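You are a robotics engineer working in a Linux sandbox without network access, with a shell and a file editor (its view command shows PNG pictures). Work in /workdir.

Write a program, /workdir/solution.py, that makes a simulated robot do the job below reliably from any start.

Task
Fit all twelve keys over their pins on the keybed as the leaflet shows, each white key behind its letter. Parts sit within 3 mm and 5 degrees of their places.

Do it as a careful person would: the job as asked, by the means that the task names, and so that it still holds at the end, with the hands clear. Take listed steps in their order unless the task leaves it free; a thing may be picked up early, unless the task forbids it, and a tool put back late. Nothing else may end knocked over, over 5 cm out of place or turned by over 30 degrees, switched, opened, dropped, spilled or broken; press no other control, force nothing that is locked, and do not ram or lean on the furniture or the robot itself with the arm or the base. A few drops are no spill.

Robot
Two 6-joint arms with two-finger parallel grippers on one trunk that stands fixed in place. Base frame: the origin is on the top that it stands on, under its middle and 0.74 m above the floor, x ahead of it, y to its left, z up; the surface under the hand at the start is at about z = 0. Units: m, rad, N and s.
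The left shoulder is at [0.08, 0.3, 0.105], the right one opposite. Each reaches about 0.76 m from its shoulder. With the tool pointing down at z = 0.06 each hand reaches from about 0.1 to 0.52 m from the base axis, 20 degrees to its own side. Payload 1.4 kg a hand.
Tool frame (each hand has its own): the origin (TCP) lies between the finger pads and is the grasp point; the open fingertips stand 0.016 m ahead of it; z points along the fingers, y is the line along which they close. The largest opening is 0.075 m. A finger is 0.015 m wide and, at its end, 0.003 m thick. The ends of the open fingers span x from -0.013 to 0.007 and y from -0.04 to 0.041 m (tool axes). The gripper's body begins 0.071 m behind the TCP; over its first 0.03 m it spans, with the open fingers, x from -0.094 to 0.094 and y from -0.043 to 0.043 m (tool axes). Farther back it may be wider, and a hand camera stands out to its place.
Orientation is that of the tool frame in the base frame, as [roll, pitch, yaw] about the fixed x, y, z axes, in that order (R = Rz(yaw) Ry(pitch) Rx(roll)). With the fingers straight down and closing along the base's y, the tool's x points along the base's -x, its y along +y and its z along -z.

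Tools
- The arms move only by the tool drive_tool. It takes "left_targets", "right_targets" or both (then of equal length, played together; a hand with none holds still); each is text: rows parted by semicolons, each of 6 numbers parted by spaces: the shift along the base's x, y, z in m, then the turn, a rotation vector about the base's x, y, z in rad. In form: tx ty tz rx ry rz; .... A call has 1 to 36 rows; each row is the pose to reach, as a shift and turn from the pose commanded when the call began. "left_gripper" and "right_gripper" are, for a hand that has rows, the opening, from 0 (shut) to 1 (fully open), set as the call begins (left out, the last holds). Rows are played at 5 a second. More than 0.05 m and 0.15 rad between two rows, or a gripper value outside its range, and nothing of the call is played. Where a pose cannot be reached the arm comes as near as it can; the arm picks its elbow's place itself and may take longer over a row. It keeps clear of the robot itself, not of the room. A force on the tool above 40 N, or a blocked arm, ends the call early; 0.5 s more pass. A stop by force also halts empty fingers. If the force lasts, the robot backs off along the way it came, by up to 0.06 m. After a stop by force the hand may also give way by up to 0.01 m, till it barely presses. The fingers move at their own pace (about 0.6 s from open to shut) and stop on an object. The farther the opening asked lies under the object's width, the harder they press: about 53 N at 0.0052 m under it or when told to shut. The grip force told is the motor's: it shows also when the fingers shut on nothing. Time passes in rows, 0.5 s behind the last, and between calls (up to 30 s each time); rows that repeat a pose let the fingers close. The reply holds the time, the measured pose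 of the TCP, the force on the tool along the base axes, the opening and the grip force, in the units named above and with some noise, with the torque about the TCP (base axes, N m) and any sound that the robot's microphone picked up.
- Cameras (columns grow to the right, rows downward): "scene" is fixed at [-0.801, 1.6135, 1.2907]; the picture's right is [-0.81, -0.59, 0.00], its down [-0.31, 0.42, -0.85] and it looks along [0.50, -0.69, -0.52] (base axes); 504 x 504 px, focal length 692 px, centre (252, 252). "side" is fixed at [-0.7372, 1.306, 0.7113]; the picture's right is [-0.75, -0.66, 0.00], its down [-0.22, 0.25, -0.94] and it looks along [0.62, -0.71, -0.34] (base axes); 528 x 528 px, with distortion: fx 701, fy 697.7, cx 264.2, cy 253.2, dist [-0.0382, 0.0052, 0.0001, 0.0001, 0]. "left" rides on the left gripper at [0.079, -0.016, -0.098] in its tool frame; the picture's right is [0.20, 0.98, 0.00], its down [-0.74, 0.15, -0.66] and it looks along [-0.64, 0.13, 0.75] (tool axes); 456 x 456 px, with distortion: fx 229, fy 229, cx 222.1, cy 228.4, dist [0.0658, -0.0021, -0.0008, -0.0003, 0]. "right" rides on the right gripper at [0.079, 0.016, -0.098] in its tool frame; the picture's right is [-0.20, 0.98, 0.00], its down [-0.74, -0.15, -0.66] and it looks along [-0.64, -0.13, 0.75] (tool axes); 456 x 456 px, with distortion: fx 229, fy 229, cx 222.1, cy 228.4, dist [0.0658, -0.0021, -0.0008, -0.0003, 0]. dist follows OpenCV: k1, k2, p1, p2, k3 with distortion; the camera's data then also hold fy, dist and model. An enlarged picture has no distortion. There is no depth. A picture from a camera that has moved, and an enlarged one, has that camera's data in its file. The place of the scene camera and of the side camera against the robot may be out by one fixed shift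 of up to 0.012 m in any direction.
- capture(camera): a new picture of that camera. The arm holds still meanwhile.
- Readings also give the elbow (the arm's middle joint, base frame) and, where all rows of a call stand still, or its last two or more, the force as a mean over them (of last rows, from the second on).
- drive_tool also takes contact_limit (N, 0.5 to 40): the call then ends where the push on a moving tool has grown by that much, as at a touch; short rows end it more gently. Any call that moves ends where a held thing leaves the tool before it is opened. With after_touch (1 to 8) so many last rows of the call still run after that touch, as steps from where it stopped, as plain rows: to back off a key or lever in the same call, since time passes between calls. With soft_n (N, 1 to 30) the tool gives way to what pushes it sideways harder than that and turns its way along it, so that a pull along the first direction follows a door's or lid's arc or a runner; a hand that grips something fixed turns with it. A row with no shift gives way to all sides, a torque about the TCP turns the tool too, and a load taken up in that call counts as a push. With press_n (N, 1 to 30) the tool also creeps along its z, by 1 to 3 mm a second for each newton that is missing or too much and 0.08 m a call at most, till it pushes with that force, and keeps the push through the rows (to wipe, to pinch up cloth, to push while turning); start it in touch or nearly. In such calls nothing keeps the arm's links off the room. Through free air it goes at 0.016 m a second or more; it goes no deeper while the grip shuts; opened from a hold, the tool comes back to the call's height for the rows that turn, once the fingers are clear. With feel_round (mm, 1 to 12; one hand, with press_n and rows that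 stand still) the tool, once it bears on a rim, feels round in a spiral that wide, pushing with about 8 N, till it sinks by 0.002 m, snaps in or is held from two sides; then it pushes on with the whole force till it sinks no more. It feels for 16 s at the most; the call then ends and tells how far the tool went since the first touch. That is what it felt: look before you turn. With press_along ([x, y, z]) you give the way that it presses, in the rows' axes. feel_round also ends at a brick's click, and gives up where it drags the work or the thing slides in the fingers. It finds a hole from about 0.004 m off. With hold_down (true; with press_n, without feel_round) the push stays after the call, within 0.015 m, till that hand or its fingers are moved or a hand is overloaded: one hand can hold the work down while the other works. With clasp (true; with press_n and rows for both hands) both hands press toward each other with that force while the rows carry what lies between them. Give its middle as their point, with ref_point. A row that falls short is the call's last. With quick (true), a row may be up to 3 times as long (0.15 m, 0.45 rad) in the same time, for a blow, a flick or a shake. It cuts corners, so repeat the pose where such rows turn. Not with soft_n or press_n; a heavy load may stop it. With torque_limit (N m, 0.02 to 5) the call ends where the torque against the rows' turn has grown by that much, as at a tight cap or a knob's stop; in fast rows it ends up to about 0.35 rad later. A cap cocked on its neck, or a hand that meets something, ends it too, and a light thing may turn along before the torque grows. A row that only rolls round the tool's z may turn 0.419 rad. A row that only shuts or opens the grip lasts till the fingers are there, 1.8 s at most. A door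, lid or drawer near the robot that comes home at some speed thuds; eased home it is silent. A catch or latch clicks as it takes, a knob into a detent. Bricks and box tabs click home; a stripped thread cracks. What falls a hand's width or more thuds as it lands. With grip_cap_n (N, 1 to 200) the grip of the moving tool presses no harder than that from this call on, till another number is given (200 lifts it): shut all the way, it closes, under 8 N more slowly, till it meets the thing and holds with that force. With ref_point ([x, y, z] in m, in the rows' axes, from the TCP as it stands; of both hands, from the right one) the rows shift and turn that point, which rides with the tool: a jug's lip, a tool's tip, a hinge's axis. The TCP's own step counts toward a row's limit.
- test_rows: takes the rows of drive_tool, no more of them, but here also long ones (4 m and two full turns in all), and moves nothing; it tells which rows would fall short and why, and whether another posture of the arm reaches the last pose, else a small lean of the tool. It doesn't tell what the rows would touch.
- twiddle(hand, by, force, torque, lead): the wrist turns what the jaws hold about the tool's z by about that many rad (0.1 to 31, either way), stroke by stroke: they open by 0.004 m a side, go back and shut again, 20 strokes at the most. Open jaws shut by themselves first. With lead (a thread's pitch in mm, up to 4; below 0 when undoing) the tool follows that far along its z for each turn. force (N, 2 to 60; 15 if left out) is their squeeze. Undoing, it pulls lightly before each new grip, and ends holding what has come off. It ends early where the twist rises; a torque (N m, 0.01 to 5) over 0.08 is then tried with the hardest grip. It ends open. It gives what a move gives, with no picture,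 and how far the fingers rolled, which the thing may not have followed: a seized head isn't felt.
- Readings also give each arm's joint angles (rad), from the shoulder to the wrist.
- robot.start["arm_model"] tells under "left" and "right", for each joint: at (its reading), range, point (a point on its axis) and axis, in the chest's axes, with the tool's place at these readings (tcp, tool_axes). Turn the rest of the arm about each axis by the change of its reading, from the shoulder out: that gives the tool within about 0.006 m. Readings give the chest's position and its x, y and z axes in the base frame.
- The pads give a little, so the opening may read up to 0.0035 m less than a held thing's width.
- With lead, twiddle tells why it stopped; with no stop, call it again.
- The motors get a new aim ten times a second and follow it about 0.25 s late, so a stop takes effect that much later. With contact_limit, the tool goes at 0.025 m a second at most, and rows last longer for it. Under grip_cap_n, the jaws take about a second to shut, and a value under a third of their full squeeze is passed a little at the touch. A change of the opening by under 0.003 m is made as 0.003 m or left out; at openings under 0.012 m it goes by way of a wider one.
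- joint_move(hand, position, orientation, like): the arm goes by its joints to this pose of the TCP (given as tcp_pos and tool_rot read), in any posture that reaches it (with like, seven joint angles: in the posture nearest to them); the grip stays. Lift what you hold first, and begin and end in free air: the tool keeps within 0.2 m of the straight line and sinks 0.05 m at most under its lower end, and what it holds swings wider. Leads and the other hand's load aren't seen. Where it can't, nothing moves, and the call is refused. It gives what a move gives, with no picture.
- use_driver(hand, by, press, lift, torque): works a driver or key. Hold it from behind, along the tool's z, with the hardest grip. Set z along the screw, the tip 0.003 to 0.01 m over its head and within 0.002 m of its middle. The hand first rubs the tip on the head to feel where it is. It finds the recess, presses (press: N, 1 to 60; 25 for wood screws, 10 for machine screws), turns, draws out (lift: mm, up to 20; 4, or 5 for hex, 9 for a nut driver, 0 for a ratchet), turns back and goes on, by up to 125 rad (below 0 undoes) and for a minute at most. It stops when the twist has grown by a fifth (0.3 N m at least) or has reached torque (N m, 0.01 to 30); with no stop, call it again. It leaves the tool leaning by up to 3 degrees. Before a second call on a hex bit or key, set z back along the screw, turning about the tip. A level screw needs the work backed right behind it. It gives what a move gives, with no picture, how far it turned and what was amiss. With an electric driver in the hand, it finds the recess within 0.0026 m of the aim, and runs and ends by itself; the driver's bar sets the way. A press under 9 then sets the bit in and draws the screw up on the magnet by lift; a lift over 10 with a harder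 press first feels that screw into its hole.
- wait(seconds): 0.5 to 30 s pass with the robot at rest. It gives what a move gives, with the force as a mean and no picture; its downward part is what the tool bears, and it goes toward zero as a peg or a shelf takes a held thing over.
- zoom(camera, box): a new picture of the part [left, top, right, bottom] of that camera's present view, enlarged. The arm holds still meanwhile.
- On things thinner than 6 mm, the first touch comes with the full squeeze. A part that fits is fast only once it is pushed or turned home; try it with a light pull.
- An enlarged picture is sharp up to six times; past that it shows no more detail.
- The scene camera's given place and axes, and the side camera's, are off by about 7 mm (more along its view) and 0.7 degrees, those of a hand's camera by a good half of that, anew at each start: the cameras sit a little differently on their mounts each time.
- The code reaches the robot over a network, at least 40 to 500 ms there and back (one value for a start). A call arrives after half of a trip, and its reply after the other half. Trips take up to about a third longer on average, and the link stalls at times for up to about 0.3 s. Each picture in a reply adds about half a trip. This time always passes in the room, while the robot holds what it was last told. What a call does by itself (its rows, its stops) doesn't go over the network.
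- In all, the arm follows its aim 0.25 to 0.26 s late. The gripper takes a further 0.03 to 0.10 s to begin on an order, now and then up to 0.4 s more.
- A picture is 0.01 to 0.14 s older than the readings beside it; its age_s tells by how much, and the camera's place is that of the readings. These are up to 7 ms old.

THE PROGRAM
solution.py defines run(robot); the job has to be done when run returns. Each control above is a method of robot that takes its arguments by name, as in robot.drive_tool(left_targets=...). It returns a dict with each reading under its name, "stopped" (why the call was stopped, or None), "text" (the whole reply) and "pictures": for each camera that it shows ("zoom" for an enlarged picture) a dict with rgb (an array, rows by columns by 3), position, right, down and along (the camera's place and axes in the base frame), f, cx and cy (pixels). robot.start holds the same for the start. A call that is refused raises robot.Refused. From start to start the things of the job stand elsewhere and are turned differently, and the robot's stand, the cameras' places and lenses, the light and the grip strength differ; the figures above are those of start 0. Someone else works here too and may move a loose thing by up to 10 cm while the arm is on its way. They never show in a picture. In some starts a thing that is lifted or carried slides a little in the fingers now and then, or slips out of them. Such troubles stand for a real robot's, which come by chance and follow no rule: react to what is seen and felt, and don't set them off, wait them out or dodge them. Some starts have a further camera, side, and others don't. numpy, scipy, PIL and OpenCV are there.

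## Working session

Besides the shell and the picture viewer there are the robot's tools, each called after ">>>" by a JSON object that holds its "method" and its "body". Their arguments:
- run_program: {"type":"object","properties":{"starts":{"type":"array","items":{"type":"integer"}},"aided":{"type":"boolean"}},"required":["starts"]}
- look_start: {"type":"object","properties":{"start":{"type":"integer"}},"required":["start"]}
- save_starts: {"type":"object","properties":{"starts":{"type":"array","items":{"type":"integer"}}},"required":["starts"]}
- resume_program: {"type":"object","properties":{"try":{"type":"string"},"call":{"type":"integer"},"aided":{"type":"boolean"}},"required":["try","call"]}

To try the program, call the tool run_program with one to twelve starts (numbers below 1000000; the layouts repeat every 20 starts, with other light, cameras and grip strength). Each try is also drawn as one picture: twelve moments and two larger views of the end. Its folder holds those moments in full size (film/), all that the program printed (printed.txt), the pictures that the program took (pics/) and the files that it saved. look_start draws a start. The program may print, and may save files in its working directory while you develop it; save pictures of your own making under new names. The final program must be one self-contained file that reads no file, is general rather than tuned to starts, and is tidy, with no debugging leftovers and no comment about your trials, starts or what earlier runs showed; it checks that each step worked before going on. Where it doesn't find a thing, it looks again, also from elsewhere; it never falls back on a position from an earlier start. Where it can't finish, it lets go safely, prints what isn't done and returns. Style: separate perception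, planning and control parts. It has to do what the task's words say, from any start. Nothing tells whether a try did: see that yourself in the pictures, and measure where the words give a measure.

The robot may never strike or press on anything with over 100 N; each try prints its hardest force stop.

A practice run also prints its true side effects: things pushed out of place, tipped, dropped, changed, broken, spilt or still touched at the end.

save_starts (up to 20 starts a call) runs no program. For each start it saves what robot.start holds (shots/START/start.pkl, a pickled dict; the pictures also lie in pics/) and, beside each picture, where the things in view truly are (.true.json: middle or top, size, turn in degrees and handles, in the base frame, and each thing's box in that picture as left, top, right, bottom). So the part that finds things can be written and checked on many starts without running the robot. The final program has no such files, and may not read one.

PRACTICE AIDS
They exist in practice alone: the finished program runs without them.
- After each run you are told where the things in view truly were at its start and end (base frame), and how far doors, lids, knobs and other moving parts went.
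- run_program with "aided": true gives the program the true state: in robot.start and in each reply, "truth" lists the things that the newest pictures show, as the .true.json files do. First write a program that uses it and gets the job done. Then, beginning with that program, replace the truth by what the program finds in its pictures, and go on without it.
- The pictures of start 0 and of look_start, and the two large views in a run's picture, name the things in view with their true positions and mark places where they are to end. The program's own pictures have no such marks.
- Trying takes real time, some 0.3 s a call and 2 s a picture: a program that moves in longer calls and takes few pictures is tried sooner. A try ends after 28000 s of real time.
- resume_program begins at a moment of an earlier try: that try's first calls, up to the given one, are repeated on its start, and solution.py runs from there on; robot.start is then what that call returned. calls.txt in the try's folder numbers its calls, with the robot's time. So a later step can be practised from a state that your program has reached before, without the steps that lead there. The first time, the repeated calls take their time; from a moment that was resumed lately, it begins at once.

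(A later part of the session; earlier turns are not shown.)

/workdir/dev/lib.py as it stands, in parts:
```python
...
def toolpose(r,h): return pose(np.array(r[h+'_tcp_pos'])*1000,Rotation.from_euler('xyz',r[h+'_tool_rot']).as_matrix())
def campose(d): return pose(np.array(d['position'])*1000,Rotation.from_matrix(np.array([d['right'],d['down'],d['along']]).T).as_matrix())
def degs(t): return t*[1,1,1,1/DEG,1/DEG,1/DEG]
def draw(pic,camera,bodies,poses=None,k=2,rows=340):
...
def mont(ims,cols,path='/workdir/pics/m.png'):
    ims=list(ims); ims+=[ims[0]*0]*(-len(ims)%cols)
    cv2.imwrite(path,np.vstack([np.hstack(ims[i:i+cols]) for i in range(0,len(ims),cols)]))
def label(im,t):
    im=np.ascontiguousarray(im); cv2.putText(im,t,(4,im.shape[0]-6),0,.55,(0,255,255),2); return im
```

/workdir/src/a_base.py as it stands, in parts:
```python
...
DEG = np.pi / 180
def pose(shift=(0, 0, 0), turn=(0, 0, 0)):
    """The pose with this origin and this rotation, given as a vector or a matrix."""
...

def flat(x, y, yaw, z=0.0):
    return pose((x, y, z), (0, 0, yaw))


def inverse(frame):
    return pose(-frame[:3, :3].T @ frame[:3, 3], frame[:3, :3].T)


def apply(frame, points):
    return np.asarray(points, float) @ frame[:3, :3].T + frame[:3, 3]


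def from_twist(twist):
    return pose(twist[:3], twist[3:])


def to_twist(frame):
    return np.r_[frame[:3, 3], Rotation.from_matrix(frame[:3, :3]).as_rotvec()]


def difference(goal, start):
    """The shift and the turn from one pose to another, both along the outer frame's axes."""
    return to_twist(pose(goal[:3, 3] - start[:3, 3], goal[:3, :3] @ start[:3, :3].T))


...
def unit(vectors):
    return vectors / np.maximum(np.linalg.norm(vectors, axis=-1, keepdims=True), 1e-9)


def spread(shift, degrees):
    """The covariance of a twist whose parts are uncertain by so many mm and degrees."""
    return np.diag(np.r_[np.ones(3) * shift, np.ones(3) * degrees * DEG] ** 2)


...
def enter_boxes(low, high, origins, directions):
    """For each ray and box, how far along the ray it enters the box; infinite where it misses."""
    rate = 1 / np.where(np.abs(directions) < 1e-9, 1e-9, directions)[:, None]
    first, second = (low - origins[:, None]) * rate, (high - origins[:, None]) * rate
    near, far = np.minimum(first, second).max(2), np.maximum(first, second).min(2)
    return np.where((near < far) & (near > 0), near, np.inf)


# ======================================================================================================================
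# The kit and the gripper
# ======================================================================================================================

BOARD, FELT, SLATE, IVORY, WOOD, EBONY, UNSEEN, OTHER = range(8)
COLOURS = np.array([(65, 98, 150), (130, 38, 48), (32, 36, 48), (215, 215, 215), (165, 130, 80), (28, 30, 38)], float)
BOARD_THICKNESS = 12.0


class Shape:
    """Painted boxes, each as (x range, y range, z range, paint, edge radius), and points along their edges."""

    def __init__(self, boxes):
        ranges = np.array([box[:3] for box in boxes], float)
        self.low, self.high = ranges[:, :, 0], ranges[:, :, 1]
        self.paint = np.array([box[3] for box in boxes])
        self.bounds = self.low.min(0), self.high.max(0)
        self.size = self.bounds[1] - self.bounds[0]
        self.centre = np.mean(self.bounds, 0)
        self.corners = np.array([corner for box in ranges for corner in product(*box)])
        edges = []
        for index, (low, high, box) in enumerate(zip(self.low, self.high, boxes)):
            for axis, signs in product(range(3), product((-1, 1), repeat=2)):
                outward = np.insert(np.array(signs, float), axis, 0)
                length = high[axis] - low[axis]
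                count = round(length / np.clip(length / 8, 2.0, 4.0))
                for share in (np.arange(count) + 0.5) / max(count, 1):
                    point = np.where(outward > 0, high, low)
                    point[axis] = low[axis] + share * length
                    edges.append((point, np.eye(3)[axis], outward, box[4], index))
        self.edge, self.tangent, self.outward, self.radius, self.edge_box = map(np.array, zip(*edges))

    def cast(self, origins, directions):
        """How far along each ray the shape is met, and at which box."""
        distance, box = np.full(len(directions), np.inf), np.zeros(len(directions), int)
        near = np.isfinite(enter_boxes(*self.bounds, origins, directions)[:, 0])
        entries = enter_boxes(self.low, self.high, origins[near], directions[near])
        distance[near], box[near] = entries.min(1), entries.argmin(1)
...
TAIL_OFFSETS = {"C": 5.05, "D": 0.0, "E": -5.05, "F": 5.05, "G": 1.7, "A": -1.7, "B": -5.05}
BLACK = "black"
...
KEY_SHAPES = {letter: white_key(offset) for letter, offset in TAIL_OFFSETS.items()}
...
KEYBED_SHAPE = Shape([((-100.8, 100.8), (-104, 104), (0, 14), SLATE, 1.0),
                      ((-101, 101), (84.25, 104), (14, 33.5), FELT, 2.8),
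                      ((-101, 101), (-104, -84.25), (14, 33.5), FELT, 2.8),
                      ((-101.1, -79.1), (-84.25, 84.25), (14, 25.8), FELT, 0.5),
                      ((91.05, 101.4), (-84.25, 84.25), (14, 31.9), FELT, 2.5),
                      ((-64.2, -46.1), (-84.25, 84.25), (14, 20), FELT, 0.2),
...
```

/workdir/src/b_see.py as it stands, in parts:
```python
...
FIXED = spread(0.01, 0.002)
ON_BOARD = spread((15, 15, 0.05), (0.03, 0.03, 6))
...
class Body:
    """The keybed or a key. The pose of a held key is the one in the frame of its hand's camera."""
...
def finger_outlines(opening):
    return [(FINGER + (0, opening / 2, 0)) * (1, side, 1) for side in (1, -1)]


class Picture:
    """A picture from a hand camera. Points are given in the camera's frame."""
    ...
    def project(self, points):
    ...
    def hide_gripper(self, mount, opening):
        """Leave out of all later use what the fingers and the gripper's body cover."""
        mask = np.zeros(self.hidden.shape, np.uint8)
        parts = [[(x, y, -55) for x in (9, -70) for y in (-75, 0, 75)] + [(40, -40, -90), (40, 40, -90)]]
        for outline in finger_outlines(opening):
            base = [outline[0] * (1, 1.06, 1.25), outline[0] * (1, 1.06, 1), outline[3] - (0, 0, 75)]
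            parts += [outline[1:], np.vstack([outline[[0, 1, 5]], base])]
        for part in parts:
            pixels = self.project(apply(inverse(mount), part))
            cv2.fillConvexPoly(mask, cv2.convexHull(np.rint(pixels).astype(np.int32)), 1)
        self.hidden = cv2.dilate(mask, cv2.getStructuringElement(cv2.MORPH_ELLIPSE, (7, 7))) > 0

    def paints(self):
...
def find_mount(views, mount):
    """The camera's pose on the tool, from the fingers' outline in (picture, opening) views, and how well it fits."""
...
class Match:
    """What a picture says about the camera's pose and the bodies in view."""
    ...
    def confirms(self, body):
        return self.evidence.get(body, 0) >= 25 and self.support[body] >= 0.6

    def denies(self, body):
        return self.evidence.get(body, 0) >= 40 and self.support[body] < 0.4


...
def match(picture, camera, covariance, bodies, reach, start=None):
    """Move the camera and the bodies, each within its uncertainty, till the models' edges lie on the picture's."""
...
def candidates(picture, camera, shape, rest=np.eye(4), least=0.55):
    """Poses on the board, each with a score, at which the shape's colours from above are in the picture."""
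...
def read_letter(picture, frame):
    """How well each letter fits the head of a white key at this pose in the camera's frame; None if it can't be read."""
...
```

View /workdir/pics/m.png

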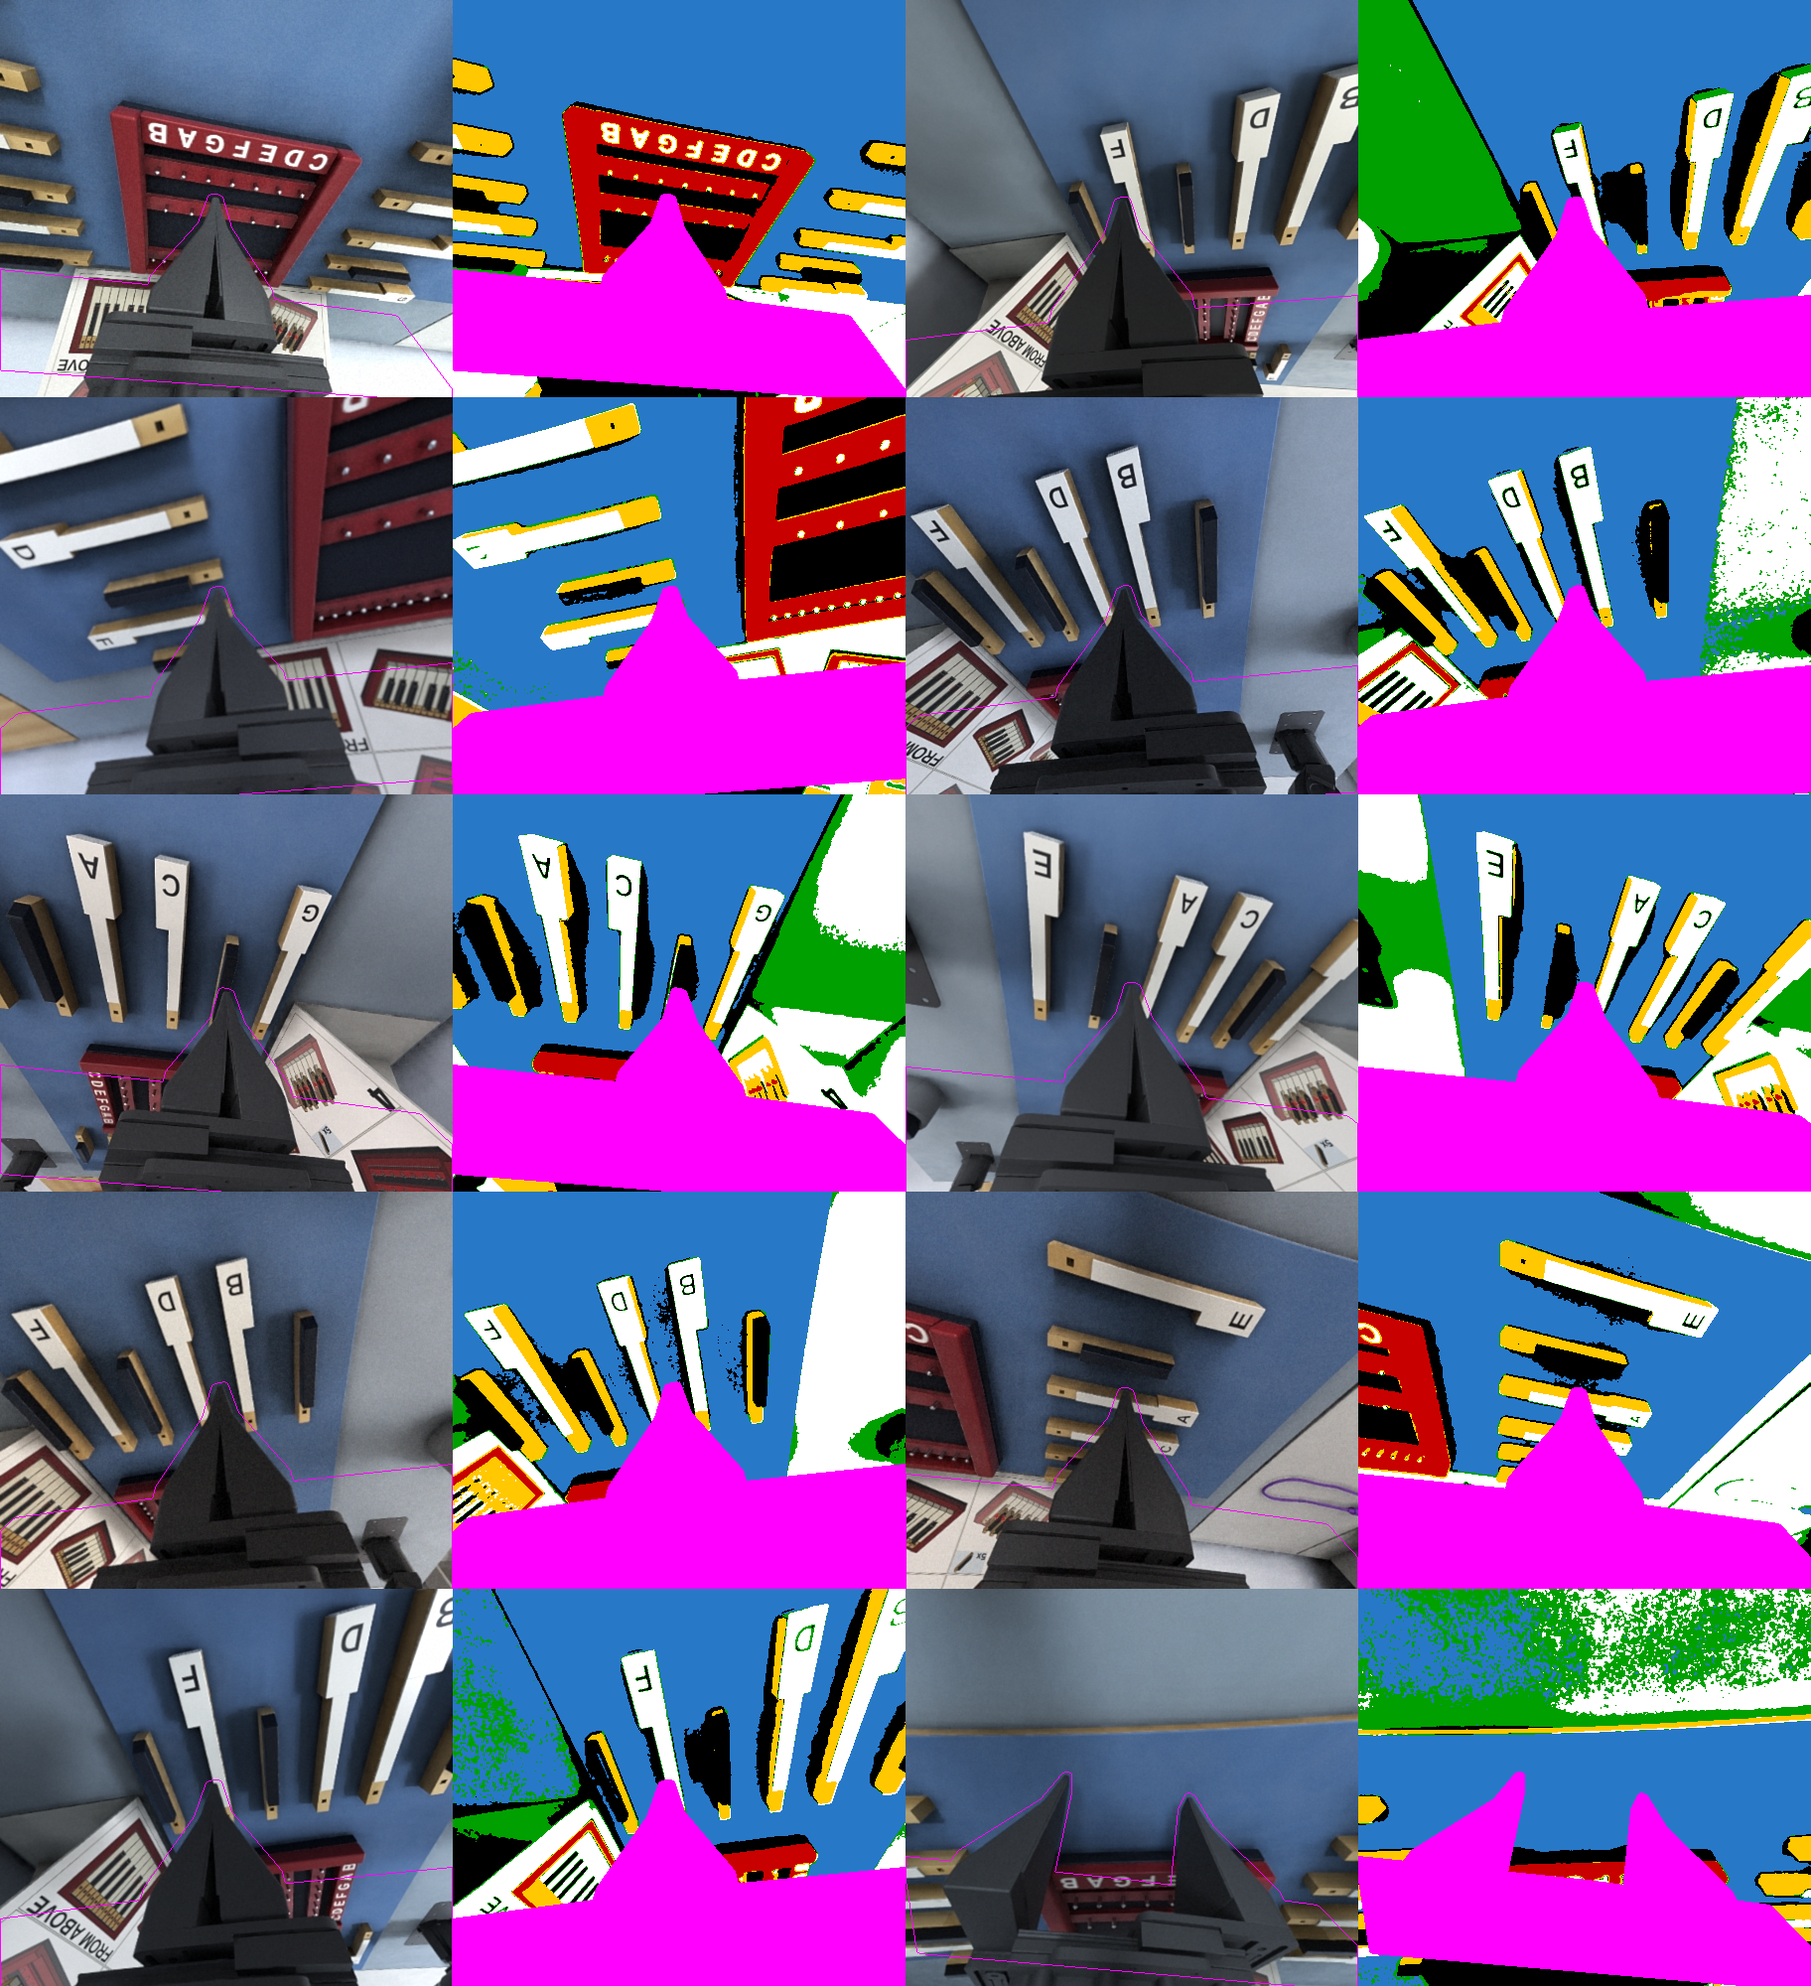

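```bash
cd /workdir; python - <<'E'
import re
s=open('src/b_see.py').read()
old=s[s.index("        mask = np.zeros(self.hidden.shape, np.uint8)"):s.index("        self.hidden = cv2.dilate")]
new='''        mask = np.zeros(self.hidden.shape, np.uint8)
        parts = [list(product((6, 20), (-70, 0, 70), (-56, -85)))]
        for outline in finger_outlines(opening):
            base = [outline[0] * (1, 1.06, 1.25), outline[0] * (1, 1.06, 1), outline[3] - (0, 0, 75)]
            parts += [outline[1:], np.vstack([outline[[0, 1, 5]], base])]
        for part in parts:
            pixels = self.project(apply(inverse(mount), part))
            cv2.fillConvexPoly(mask, cv2.convexHull(np.rint(pixels).astype(np.int32)), 1)
        mask[len(mask) * 3 // 4:] = 1
'''
s=s.replace(old,new)
s+='''class Calibration:
    """A running estimate of where an arm's tool and camera truly are for given joint readings.

    Its state is the base's shift, the six joint offsets, and a twist at the tool that fades as the arm moves on.
    """
    PASSING = spread(1.2, 0.25)

    def __init__(self, chain, mount):
        self.chain, self.mount = chain, mount
        self.state = np.r_[0, 0, -BOARD_THICKNESS, np.zeros(12)]
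        self.covariance = np.diag(np.r_[15, 15, 5, np.array([3, 1.5, 1.5, 3, 3, 3]) * DEG, np.zeros(6)] ** 2)
        self.covariance[9:, 9:] = self.PASSING
        self.last_angles = chain.rest
        self.anchored = False

    def tool(self, angles, state=None):
        state = self.state if state is None else state
        return pose(state[:3]) @ self.chain.forward(angles + state[3:9])[0] @ from_twist(state[9:])

    def angles(self, tool):
        """The joint readings at which the tool is truly at this pose, or None."""
        angles = self.chain.solve(pose(-self.state[:3]) @ tool @ inverse(from_twist(self.state[9:])))
        return None if angles is None else angles - self.state[3:9]

    def predict(self, angles):
        """The camera's pose at these joint readings, and its covariance."""
        keep = 0.8 * np.exp(-np.linalg.norm(angles - self.last_angles) / 0.3)
        fade = np.r_[np.ones(9), np.full(6, keep)]
        self.state, self.last_angles = self.state * fade, angles
        self.covariance *= np.outer(fade, fade)
        self.covariance[9:, 9:] += (1 - keep ** 2) * self.PASSING
        camera, slopes = self.linearised()
        return camera, slopes @ self.covariance @ slopes.T

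    def linearised(self):
        camera = self.tool(self.last_angles) @ self.mount
        nudged = [self.tool(self.last_angles, self.state + nudge) @ self.mount for nudge in np.eye(15) * 1e-5]
        return camera, np.array([to_twist(inverse(camera) @ other) / 1e-5 for other in nudged]).T

    def correct(self, seen):
        """Take over what a match says about the camera whose pose was last predicted."""
        for _ in range(3):
            camera, slopes = self.linearised()
            expected = slopes @ self.covariance @ slopes.T
            gain = self.covariance @ slopes.T @ np.linalg.inv(expected)
            self.state = self.state + gain @ to_twist(inverse(camera) @ seen.camera)
        self.covariance -= gain @ (expected - seen.covariance) @ gain.T


class Scene:
    """Where the keybed and the keys are believed to be."""

    def __init__(self):
        self.keybed = None
        self.keys = []

    def resting(self, without=None):
        return [body for body in [self.keybed] + self.keys if body not in (None, without) and not body.held]

    def heights(self, spots, without=None):
        """The height of whatever lies at these places."""
        bodies = self.resting(without)
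        above, down = np.c_[spots[:, :2], np.full(len(spots), 200.0)], np.tile((0.0, 0.0, -1.0), (len(spots), 1))
        return 200 - np.minimum(cast([b.shape for b in bodies], [b.pose for b in bodies], above, down)[0], 200)

    def update(self, picture, calibration, angles, load=None, reach=13, explore=False):
        """Bring the scene and the arm's calibration in line with a new picture, and return the match."""
        camera, covariance = calibration.predict(angles)
        if not calibration.anchored:
            start = self.locate_keybed(picture, camera, covariance)
            if start is None:
                return Match(camera, covariance, {})
            reach = 8
        else:
            start = camera
        bodies = self.resting() + [load] * (load is not None)
        seen = match(picture, camera, covariance, bodies, reach, start)
        gone = [key for key in self.keys if key.seat is None and not key.held and seen.denies(key)]
        bodies = [body for body in bodies if body not in gone]
        new = self.new_keys(picture, seen.camera, covariance, bodies) if explore or gone else []
        if new or gone:
            seen = match(picture, camera, covariance, bodies + new, 3, seen.camera)
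        letters = {key.kind for key in new} - {BLACK}
        self.keys = [key for key in self.keys if key not in gone and key.kind not in letters] + new
        if any(seen.confirms(body) for body in self.resting()) and not seen.denies(self.keybed):
            calibration.correct(seen)
            calibration.anchored = True
            for key in self.resting():
                if key is not self.keybed and key.seat is None and seen.confirms(key):
                    key.pose = seen.poses[key]
        return seen

    def locate_keybed(self, picture, camera, covariance):
        """Search the picture for the keybed, and return the camera's pose against it, or None."""
        for _, frame in candidates(picture, camera, KEYBED_SHAPE, least=0.4)[:3]:
            keybed = Body("keybed", KEYBED_SHAPE, frame, FIXED)
            seen = match(picture, camera, covariance, [keybed], 26)
            if seen.confirms(keybed) and seen.evidence[keybed] > 250:
                self.keybed = self.keybed or keybed
                return self.keybed.pose @ inverse(keybed.pose) @ seen.camera
        return None

    def new_keys(self, picture, camera, covariance, known):
        """The keys that stand on the board in this picture and are not among the known bodies."""
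        guesses = [(score, kind, frame) for kind in ("C", "D", "E", BLACK)
                   for score, frame in candidates(picture, camera, KEY_SHAPES[kind])]
        new = []
        for _, kind, frame in sorted(guesses, key=lambda guess: -guess[0]):
            key = Body(kind, KEY_SHAPES[kind], frame, ON_BOARD)
            if not any(overlap(key, other) for other in known + new if not other.held):
                new.append(key)
        if not new:
            return []
        seen = match(picture, camera, covariance, known + new, 13)
        for key in list(new):
            key.pose = seen.poses[key]
            if key.kind != BLACK:
                key.kind = identify(picture, inverse(seen.camera) @ key.pose, key.kind)
                key.shape = KEY_SHAPES.get(key.kind)
        taken = {key.kind for key in self.keys if key.seat or key.held} - {BLACK}
        new = [key for key in new if key.kind and key.kind not in taken]
        seen = match(picture, camera, covariance, known + new, 5, seen.camera)
        for key in new:
            key.pose = seen.poses[key]
        return [key for key in new if seen.confirms(key) and seen.evidence[key] >= 50]


def overlap(key, other):
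    """Whether a good part of a key's length would lie within another body."""
    axis = apply(inverse(other.pose) @ key.pose, np.outer(np.linspace(0, 1, 20), (key.shape.size[0], 0, 0)) + (0, 0, 9))
    low, high = other.shape.bounds
    return ((axis > low - 3) & (axis < high + 3))[:, :2].all(1).mean() > 0.25


def identify(picture, frame, likeness):
    """The letter on a white key whose tail is about where the other letter's is; None if it isn't clear."""
    scores = read_letter(picture, frame) or {}
    ranked = sorted(((score, letter) for letter, score in scores.items()
                     if abs(TAIL_OFFSETS[letter] - TAIL_OFFSETS[likeness]) < 4), reverse=True)
    return ranked[0][1] if ranked and ranked[0][0] > max(0.5, ranked[1][0] + 0.05) else None


'''
open('src/b_see.py','w').write(s)
s=open('src/a_base.py').read()
s=s.replace('''    return np.where((near < far) & (near > 0), near, np.inf)

''','''    return np.where((near < far) & (near > 0), near, np.inf)


class Chain:
    """An arm's kinematics as its readings tell them."""

    def __init__(self, start, side):
        model = start["arm_model"][side]
        self.used = [index for index, axis in enumerate(model["axis"]) if any(axis)]
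        chest = pose(np.array(start["chest position"]) * 1000, nearest_rotation(start["chest axes"]))
        self.rest = np.array(model["at"])[self.used]
        self.limits = np.array(model["range"])[self.used]
        self.axes = unit(np.array(model["axis"])[self.used] @ chest[:3, :3].T)
        self.points = apply(chest, np.array(model["point"])[self.used] * 1000)
        self.rest_tool = chest @ pose(np.array(model["tcp"]) * 1000, nearest_rotation(model["tool_axes"]))

    def forward(self, angles):
        """The tool's pose, and its shift and turn for a unit turn of each joint."""
        frame, axes, points = np.eye(4), [], []
        for axis, point, angle in zip(self.axes, self.points, angles - self.rest):
            axes.append(frame[:3, :3] @ axis)
            points.append(apply(frame, point))
            frame = frame @ pose(point, axis * angle) @ pose(-point)
        frame = frame @ self.rest_tool
        return frame, np.c_[np.cross(axes, frame[:3, 3] - np.array(points)), axes].T

    def solve(self, goal):
        """The joint angles, in the arm's usual posture, that put the tool at the goal; None if it is too far."""
        angles = self.rest.copy()
        wanted, present = goal[:2, 3] - self.points[0, :2], self.rest_tool[:2, 3] - self.points[0, :2]
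        angles[0] += self.axes[0, 2] * (np.arctan2(*wanted[::-1]) - np.arctan2(*present[::-1]))
        for _ in range(20):
            frame, slopes = self.forward(angles)
            step = np.linalg.lstsq(slopes, difference(goal, frame), rcond=None)[0]
            if np.abs(step).max() < 1e-5:
                return angles
            angles += step * min(1.0, 0.5 / np.abs(step).max())
        return None

    def margin(self, angles):
        """How far the joints are from their ends."""
        return -1.0 if angles is None else min((angles - self.limits[:, 0]).min(), (self.limits[:, 1] - angles).min())

''').replace('''def flat(x''','''def nearest_rotation(axes):
    return Rotation.from_matrix(np.transpose(axes)).as_matrix()


def flat(x''')
open('src/a_base.py','w').write(s)
E
cat > dev/t2.py <<'E'
exec(open('dev/lib.py').read())
ims=[]; stats={k:[] for k in range(6)}
starts=[int(a) for a in sys.argv[1:]] or (0,1,2,3,4,5,7,8)
_id=identify
def identify(p,f,l):
    r=_id(p,f,l); sc=read_letter(p,f)
    if sc: LET.append((r,l,sorted([(round(v,2),k) for k,v in sc.items()],reverse=True)[:3]))
    return r
LET=[]
for s in starts:
    L=pickle.load(open(f'runs/007_start{s}/log.pkl','rb')); sc=Scene(); print('START',s)
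    for h in('left','right'):
        M=inverse(toolpose(L['start'],h))@campose(L['start']['pictures'][h])
        M,_=find_mount([(Picture(L['start']['pictures'][h]),L['start'][h+'_opening']*1000)],M)
        ch=Chain(L['start'],h); cal=Calibration(ch,M)
        for e in [e for e in L['log'] if e['kind']=='pic' and e['tag']!='fing' and e['cam']==h]:
            p=Picture(e['pic']); p.hide_gripper(M,e['reply'][h+'_opening']*1000); q=ch.solve(toolpose(e['reply'],h)); t=time.time()
            pred=cal.tool(q)@M; before=list(sc.keys)
            m=sc.update(p,cal,q,explore=True)
            print(h[0],e['tag'],'%.1fs'%(time.time()-t),degs(difference(m.camera,pred)).round(1),' '.join('%s%s:%d/%.2f'%('' if b in before else '+',b.kind[:2],m.evidence[b],m.support[b]) for b in m.support if m.evidence[b]>10),'gone',[k.kind for k in before if k not in sc.keys])
            if s==starts[0]: ims.append(label(draw(p,m.camera,sc.resting(),m.poses,k=1.3,rows=300),h+e['tag']))
    print(len(sc.keys),[(k.kind[:2],tuple(apply(inverse(sc.keybed.pose),k.centre)[:2].round().astype(int).tolist())) for k in sc.keys])
mont(ims,3)
for l in LET: print(l)
E
python dev/t2.py 0 1
```

```text
START 0
l bed0 4.6s [-3.9 -0.1 -4.3  1.1 -1.8 -0.6] +ke:484/0.94 gone []
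l bed1 6.6s [-0.4 -0.7 -0.8 -0.  -0.1 -0.3] +ke:535/0.80 gone []
l bed2 5.5s [ 2.3 -1.4 -0.   0.3  0.3  0.2] +ke:425/0.78 +bl:88/0.73 gone []
l in0 8.5s [ 0.5  1.1  2.1 -0.2 -0.2 -0.1] +ke:414/0.72 gone []
l in1 11.4s [ 2.1 -0.7 -0.9 -0.2  0.1 -0.4] +ke:497/0.80 gone []
l in2 11.7s [-1.7  0.9  1.8  0.2 -0.3  0.2] +ke:108/0.93 +G:179/0.99 +bl:91/0.92 gone []
l in3 10.7s [-1.5 -0.2 -0.6 -0.1 -0.1 -0.1] +ke:109/0.99 G:133/0.98 bl:129/0.60 +C:181/0.96 +A:177/0.99 +bl:129/0.82 gone []
l fw0 7.3s [-1.5 -1.  -1.  -0.3  0.1  0.2] +ke:276/0.89 bl:125/0.61 C:125/0.95 A:162/0.96 bl:11/0.88 +E:171/0.87 gone []
l fw1 11.4s [ 0.5  0.2  1.2 -0.1  0.1 -0. ] +ke:246/0.86 G:146/0.97 C:172/0.97 A:170/0.95 bl:125/0.68 gone []
r bed0 0.3s [0. 0. 0. 0. 0. 0.]  gone []
r bed1 0.3s [0. 0. 0. 0. 0. 0.]  gone []
r bed2 0.8s [0. 0. 0. 0. 0. 0.]  gone []
r in0 0.2s [0. 0. 0. 0. 0. 0.]  gone []
r in1 0.2s [0. 0. 0. 0. 0. 0.]  gone []
r in2 0.1s [0. 0. 0. 0. 0. 0.]  gone []
r in3 0.1s [0. 0. 0. 0. 0. 0.]  gone []
r fw0 0.1s [0. 0. 0. 0. 0. 0.]  gone []
r fw1 0.1s [0. 0. 0. 0. 0. 0.]  gone []
7 [('bl', (-163, -224)), ('G', (112, 248)), ('bl', (-108, 224)), ('C', (3, 248)), ('A', (-52, 248)), ('bl', (57, 224)), ('E', (-163, 248))]
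START 1
l bed0 5.2s [21.2 -8.7  1.3  3.6  4.1  3.7] +ke:427/0.95 +C:172/0.94 gone []
l bed1 6.6s [ 0.5  2.4  0.6 -0.   0.1 -0. ] +ke:414/0.89 C:124/0.87 +G:201/0.92 +bl:125/0.68 gone []
l bed2 3.7s [ 2.4  0.5 -1.8  0.3  0.2 -0. ] +ke:404/0.88 C:117/0.69 G:25/0.95 bl:125/0.59 gone []
l in0 6.9s [-1.3 -0.6  1.4 -0.2  0.1 -0.1] +ke:243/0.79 C:77/0.98 bl:47/0.98 gone []
l in1 8.9s [ 2.6 -0.9  1.  -0.2 -0.1 -0.1] +ke:377/0.87 C:56/0.80 G:69/0.98 bl:65/0.60 gone []
l in2 8.7s [-0.4  1.1  1.4 -0.4 -0.1  0.1] +ke:96/0.98 C:164/0.74 G:172/0.99 bl:63/0.53 +A:177/0.93 +bl:127/0.69 gone []
l in3 9.5s [-1.3 -0.2 -0.9 -0.2 -0.3 -0.1] +ke:64/0.95 C:178/0.99 G:113/0.98 bl:128/0.86 A:147/0.99 gone ['black']
l fw0 8.2s [-0.3 -0.4 -0.1 -0.6  0.1  0. ] +ke:168/0.96 C:91/0.99 bl:14/0.94 A:152/0.96 +bl:124/0.72 gone []
l fw1 9.2s [-0.2  0.4  0.8  0.1 -0.1  0.1] +ke:137/0.99 C:166/0.88 G:126/0.96 bl:118/0.72 A:128/0.75 gone []
r bed0 0.5s [0. 0. 0. 0. 0. 0.]  gone []
r bed1 0.3s [0. 0. 0. 0. 0. 0.]  gone []
r bed2 4.3s [ 14.  -16.1  -3.2   2.3  -0.8   3.4] +ke:381/0.78 bl:22/0.66 gone []
r in0 9.9s [ 7.  -2.   4.3 -0.1 -0.4 -0.2] +ke:84/0.98 +bl:128/0.82 gone []
r in1 6.4s [ 1.9  5.1  3.1 -0.2 -0.1 -0. ] +ke:102/0.97 bl:128/0.62 +D:165/0.80 +bl:128/0.80 gone []
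r in2 2.9s [-0.2 -0.3 -0.9  0.   0.2  0.1] bl:57/0.85 D:95/0.78 gone []
r in3 4.3s [-0.1 -0.2 -0.3 -0.  -0.   0. ] bl:70/0.70 gone []
r fw0 4.6s [ 0.  -0.6  0.5  0.3 -0.1  0.1] bl:128/0.73 D:174/0.93 gone []
r fw1 3.4s [ 0.3 -0.1  1.3  0.1  0.1 -0.1] bl:85/0.73 D:31/0.68 bl:128/0.71 gone []
8 [('C', (3, 248)), ('G', (113, 248)), ('bl', (58, 224)), ('A', (-52, 248)), ('bl', (-107, 224)), ('bl', (1, -227)), ('D', (-55, -251)), ('bl', (111, -227))]
(None, 'C', [(0.31, 'G'), (0.24, 'D'), (0.12, 'B')])
(None, 'C', [(0.2, 'A'), (0.03, 'G'), (0.03, 'B')])
(None, 'C', [(0.31, 'A'), (-0.12, 'G'), (-0.13, 'C')])
(None, 'D', [(0.36, 'E'), (0.2, 'F'), (0.06, 'A')])
(None, 'D', [(0.08, 'A'), (-0.2, 'B'), (-0.29, 'F')])
(None, 'C', [(0.28, 'A'), (0.07, 'G'), (0.03, 'E')])
(None, 'E', [(0.11, 'G'), (0.11, 'D'), (0.08, 'B')])
(None, 'C', [(0.27, 'E'), (0.15, 'A'), (0.05, 'F')])
(None, 'D', [(0.51, 'F'), (0.09, 'A'), (0.03, 'E')])
('G', 'C', [(0.9, 'G'), (0.79, 'C'), (0.62, 'D')])
(None, 'C', [(0.06, 'A'), (-0.02, 'F'), (-0.1, 'C')])
(None, 'D', [(0.41, 'F'), (0.29, 'A'), (0.07, 'E')])
('C', 'C', [(0.98, 'C'), (0.84, 'G'), (0.54, 'D')])
('A', 'D', [(0.91, 'A'), (-0.1, 'F'), (-0.16, 'G')])
(None, 'C', [(0.1, 'A'), (-0.1, 'B'), (-0.12, 'G')])
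(None, 'D', [(0.45, 'G'), (0.41, 'D'), (0.4, 'C')])
('E', 'E', [(0.94, 'E'), (0.76, 'F'), (0.66, 'B')])
('C', 'C', [(0.89, 'C'), (0.73, 'G'), (0.41, 'D')])
('G', 'C', [(0.74, 'G'), (0.63, 'C'), (0.43, 'D')])
(None, 'C', [(0.01, 'A'), (-0.06, 'G'), (-0.1, 'B')])
('A', 'D', [(0.91, 'A'), (-0.09, 'F'), (-0.16, 'G')])
(None, 'C', [(-0.02, 'A'), (-0.16, 'G'), (-0.21, 'B')])
('F', 'C', [(0.68, 'F'), (0.34, 'E'), (0.13, 'C')])
(None, 'C', [(0.35, 'F'), (0.2, 'C'), (0.14, 'G')])
(None, 'D', [(0.93, 'E'), (0.72, 'F'), (0.67, 'B')])
(None, 'C', [(0.46, 'A'), (-0.01, 'F'), (-0.08, 'B')])
(None, 'D', [(0.93, 'E'), (0.75, 'F'), (0.65, 'B')])
('D', 'D', [(0.92, 'B'), (0.66, 'D'), (0.64, 'E')])
(None, 'D', [(0.79, 'F'), (0.52, 'E'), (0.33, 'B')])
(None, 'E', [(0.35, 'A'), (0.18, 'E'), (0.17, 'F')])
('D', 'D', [(0.99, 'D'), (0.71, 'B'), (0.59, 'C')])
(None, 'D', [(0.3, 'A'), (-0.16, 'C'), (-0.19, 'G')])
(None, 'D', [(0.64, 'F'), (0.33, 'E'), (0.16, 'G')])
(None, 'D', [(0.16, 'A'), (-0.19, 'D'), (-0.2, 'G')])
```

```bash
cd /workdir; cat > dev/t3.py <<'E'
exec(open('dev/lib.py').read())
LAY=[('E',220,1),(BLACK,275,1),('A',330,1),('C',385,1),(BLACK,440,1),('G',495,1),(BLACK,220,-1),('B',275,-1),('D',330,-1),(BLACK,385,-1),(BLACK,440+55,-1),('F',440,-1)]
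def truth(y0):
    B=[Body('keybed',KEYBED_SHAPE,flat(382,y0,0),FIXED)]
    for k,x,s in LAY: B.append(Body(k,KEY_SHAPES[k],flat(x,y0+s*(165.5+KEY_SHAPES[k].size[0]),-s*np.pi/2),ON_BOARD))
    return B
if __name__=='__main__':
  D=[]
  for s in (0,1,2,3,4,5,7,8):
    L=pickle.load(open(f'runs/007_start{s}/log.pkl','rb')); B=truth(120 if s==0 else 70)
    for b in B: b.slack=FIXED
    for h in('left','right'):
        M=inverse(toolpose(L['start'],h))@campose(L['start']['pictures'][h])
        M,_=find_mount([(Picture(L['start']['pictures'][h]),L['start'][h+'_opening']*1000)],M)
        ch=Chain(L['start'],h); cal=Calibration(ch,M); es=[e for e in L['log'] if e['kind']=='pic' and e['tag']!='fing' and e['cam']==h]
        for e in [es[2]]+es:
            p=Picture(e['pic']); p.hide_gripper(M,e['reply'][h+'_opening']*1000); q=ch.solve(toolpose(e['reply'],h)); t=time.time()
            c,cov=cal.predict(q); m=match(p,c,cov,B,26)
            if m.support[B[0]]<.7 and not cal.anchored:
                rs=np.random.default_rng(0)
                for i in range(20):
                    m2=match(p,c,cov,B,26,c@from_twist(rs.normal(size=6)*[8,8,4,.05,.05,.03]))
                    if m2.support[B[0]]>m.support[B[0]]: m=m2
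                    if m.support[B[0]]>.7: break
            cal.correct(m); first=not cal.anchored; cal.anchored=True
            print(s,h[0],e['tag'],'%.1fs'%(time.time()-t),degs(difference(m.camera,c)).round(1),' '.join('%s:%d/%.2f'%(b.kind[:2],m.evidence[b],m.support[b]) for b in m.support if m.evidence[b]>30))
            if not first: D.append(dict(s=s,h=h,tag=e['tag'],pic=e['pic'],M=M,op=e['reply'][h+'_opening']*1000,cam=m.camera,raw=pose((0,0,-12))@toolpose(e['reply'],h)@M,y0=120 if s==0 else 70))
  pickle.dump(D,open('dev/gt.pkl','wb'))
E
python dev/t3.py > /tmp/o.txt; head -42 /tmp/o.txt; python - <<'E'
__name__='x'
exec(open('dev/t3.py').read())
D=pickle.load(open('dev/gt.pkl','rb')); ims=[]
for d in [D[i] for i in (1,6,12,23,31,48)]:
    p=Picture(d['pic']); p.hide_gripper(d['M'],d['op']); ims.append(draw(p,d['cam'],truth(d['y0']),rows=300))
mont(ims,2)
E
```

```text
0 l bed2 0.4s [-5.4 -5.1 -7.2  1.  -2.3 -0.5] ke:427/0.78 C:64/0.85 bl:93/0.75 G:44/0.93 bl:88/0.59 B:106/0.72 D:126/0.79 bl:126/0.62 F:154/0.69
0 l bed0 0.4s [-1.7  1.5  1.3 -0.3 -0.3 -0.1] ke:485/0.93 A:71/0.76 C:123/0.76 bl:125/0.57 G:137/0.94 D:39/0.98 bl:59/0.77 bl:36/0.96 F:81/0.98
0 l bed1 0.5s [-0.9 -0.8  0.4 -0.2 -0.2 -0.3] ke:535/0.81 C:71/0.80 bl:114/0.88 G:199/0.86 bl:70/0.97 F:49/0.98
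0 l bed2 0.6s [ 0.8 -0.7 -1.   0.3  0.1  0.2] ke:426/0.77 C:64/0.85 bl:93/0.75 G:44/0.93 bl:88/0.59 B:106/0.72 D:126/0.79 bl:126/0.62 F:154/0.73
0 l in0 0.4s [ 0.6  0.5 -0.3 -0.2 -0.4 -0.2] ke:441/0.72
0 l in1 0.4s [ 2.6  0.1  0.  -0.5  0.1 -0.6] ke:496/0.80
0 l in2 0.4s [ 0.6  0.8  1.3 -0.2 -0.1 -0.1] ke:107/0.93 bl:91/0.89 A:130/0.93 C:132/0.73 bl:104/0.63 G:179/0.99
0 l in3 0.5s [-0.7 -0.2  1.  -0.3 -0.4 -0. ] ke:108/0.99 E:136/0.87 bl:129/0.58 A:177/0.99 C:181/0.96 bl:129/0.84 G:134/0.98
0 l fw0 0.5s [-0.5 -1.1  0.9 -0.1  0.1 -0. ] ke:273/0.86 E:185/0.89 bl:139/0.70 A:161/0.96 C:123/0.95
0 l fw1 0.5s [-0.3 -0.1  1.6 -0.2  0.  -0.1] ke:246/0.83 A:170/0.94 C:172/0.97 bl:127/0.70 G:147/0.98
0 r bed2 0.6s [-8.5  9.6 -5.   1.6 -2.8 -1.4] ke:420/0.92 bl:84/0.95 B:135/0.99 D:172/0.94 bl:106/0.66 F:119/0.99
0 r bed0 0.5s [-0.4 -0.2  2.4  0.3 -0.1  0. ] ke:285/0.72 bl:105/0.75 B:174/0.97 D:176/0.99 bl:111/0.83 F:122/0.99
0 r bed1 0.4s [-0.4 -0.   0.6  0.2 -0.1  0.1] ke:183/0.51 B:86/0.98 D:179/0.96 bl:133/0.74 bl:55/0.98 F:161/0.96
0 r bed2 0.5s [ 0.2  0.1 -1.5 -0.2  0.  -0.1] ke:420/0.92 bl:84/0.98 B:135/0.99 D:172/0.94 bl:106/0.66 F:119/0.99
0 r in0 0.4s [-1.  -0.4  0.7  0.7 -0.2  0.1] ke:59/0.94 bl:127/0.77 B:163/0.97 D:101/0.91 bl:119/0.85 bl:128/0.90 F:174/0.96
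0 r in1 0.4s [ 1.9  0.5  0.2  0.5 -0.1  0.2] ke:102/0.90 B:151/0.82 D:170/0.91 bl:131/0.66 bl:82/0.88 F:122/0.79
0 r in2 0.3s [ 1.5 -1.2  0.9  0.3  0.1  0.1] bl:43/0.56 B:94/0.60 D:98/0.72 bl:55/0.64
0 r in3 0.2s [-1.2 -0.5  1.2  0.6 -0.4  0.1] bl:60/0.59 B:38/0.48 bl:72/0.84 F:70/0.58
0 r fw0 0.4s [-2.1 -1.7  0.3  0.7 -0.4  0.2] B:102/0.94 D:114/0.89 bl:82/0.77 bl:128/0.71 F:164/0.82
0 r fw1 0.2s [-0.7 -0.5  1.6  0.3 -0.1  0.1] bl:39/0.80 bl:73/0.80 F:102/0.91
1 l bed2 4.9s [ 9.  11.2 -4.2  4.9  2.5 -0.3] ke:408/0.86 A:70/0.72 C:121/0.74 bl:125/0.59 D:46/0.98 bl:61/0.85
1 l bed0 0.6s [ 2.3 -1.3  2.2 -0.5  0.3 -0.2] ke:427/0.95 E:41/0.56 bl:86/0.80 A:133/0.90 C:172/0.89 bl:125/0.59 G:82/0.90
1 l bed1 0.6s [ 0.6 -0.5  1.3 -0.2  0.1  0. ] ke:414/0.89 A:72/0.98 C:124/0.84 bl:125/0.72 G:201/0.90
1 l bed2 0.5s [-0.3  0.3 -1.7  0.3 -0.2  0.1] ke:408/0.86 A:70/0.72 C:121/0.71 bl:125/0.59 D:46/0.98 bl:61/0.85
1 l in0 0.3s [-0.3 -1.3 -0.4 -0.4  0.1 -0.2] ke:242/0.79 E:54/0.89 bl:67/0.76 A:70/0.98 C:77/0.98 bl:47/0.98
1 l in1 0.3s [ 1.5 -1.6  1.2 -0.5 -0.  -0.1] ke:375/0.87 A:45/0.87 C:56/0.80 bl:65/0.57 G:69/0.98
1 l in2 0.3s [ 0.8  0.5  0.9 -0.9 -0.2 -0. ] ke:96/0.98 E:57/0.69 bl:127/0.69 A:177/0.95 C:164/0.74 bl:63/0.58 G:173/0.99
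1 l in3 0.5s [-0.8 -0.2  0.3 -0.9 -0.6 -0.1] ke:64/0.95 E:176/0.90 bl:115/0.39 A:146/0.99 C:178/0.99 bl:128/0.86 G:115/0.98
1 l fw0 0.6s [-0.7 -1.1  0.9 -0.4 -0.6 -0.1] ke:165/0.98 E:173/0.88 bl:124/0.72 A:152/0.99 C:90/0.99
1 l fw1 0.5s [-0.7  0.1  2.  -0.3 -0.4 -0. ] ke:137/0.88 A:128/0.75 C:166/0.89 bl:118/0.72 G:126/0.97
1 r bed2 0.5s [-5.6  6.  -2.9  1.6 -1.2 -0.7] ke:381/0.78 bl:55/0.88 B:96/0.98 D:139/0.96 bl:125/0.68 F:57/0.96
1 r bed0 0.6s [-1.4 -0.3  0.9  0.  -0.4 -0.1] ke:365/0.61 bl:123/0.69 B:167/0.97 D:170/0.99 bl:76/0.39 F:117/0.96
1 r bed1 0.5s [-0.7  1.1  0.8 -0.1 -0.1  0.2] ke:290/0.60 B:93/0.93 D:164/0.83 bl:125/0.61 bl:41/0.46 F:132/0.91
1 r bed2 0.5s [ 0.7 -0.1 -0.9 -0.   0.2 -0.1] ke:381/0.77 bl:55/0.88 B:96/0.98 D:139/0.96 bl:125/0.68 F:58/0.96
1 r in0 0.4s [-0.8  0.1  2.8 -0.  -0.4  0.1] ke:82/0.84 bl:128/0.77 B:177/0.99 D:153/0.99 bl:128/0.84 bl:116/0.90 F:169/0.99
1 r in1 0.4s [ 0.4  0.2  1.5 -0.1 -0.2  0.1] ke:102/0.97 B:123/0.63 D:165/0.80 bl:128/0.65 bl:128/0.80 F:138/0.86
1 r in2 0.2s [ 1.2 -1.1  0.5  0.  -0.1  0. ] bl:36/0.47 B:91/0.63 D:94/0.78 bl:52/0.67
1 r in3 0.3s [-0.7 -1.3  1.1  0.2 -0.4  0.1] bl:58/0.59 B:52/0.73 bl:70/0.73 F:102/0.78
1 r fw0 0.4s [-1.2  0.2  0.4  0.5 -0.1  0.1] bl:76/0.80 B:157/0.88 D:173/0.96 bl:128/0.73 F:200/0.96
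1 r fw1 0.3s [-0.1 -0.9  1.9  0.5 -0.1  0.1] D:31/0.55 bl:85/0.80 bl:128/0.71 F:154/0.86
2 l bed2 0.6s [-2.8 -0.7 -7.7  2.  -2.  -1.2] ke:424/0.85 A:50/0.72 C:111/0.72 bl:125/0.61 G:48/0.98 bl:42/0.67 B:61/0.93 D:76/0.98 bl:94/0.91 F:99/0.80
2 l bed0 0.5s [-0.3 -0.   1.5 -0.3  0.2 -0.2] ke:472/0.99 bl:73/0.80 A:117/0.89 C:173/0.92 bl:125/0.64 G:187/0.69
```

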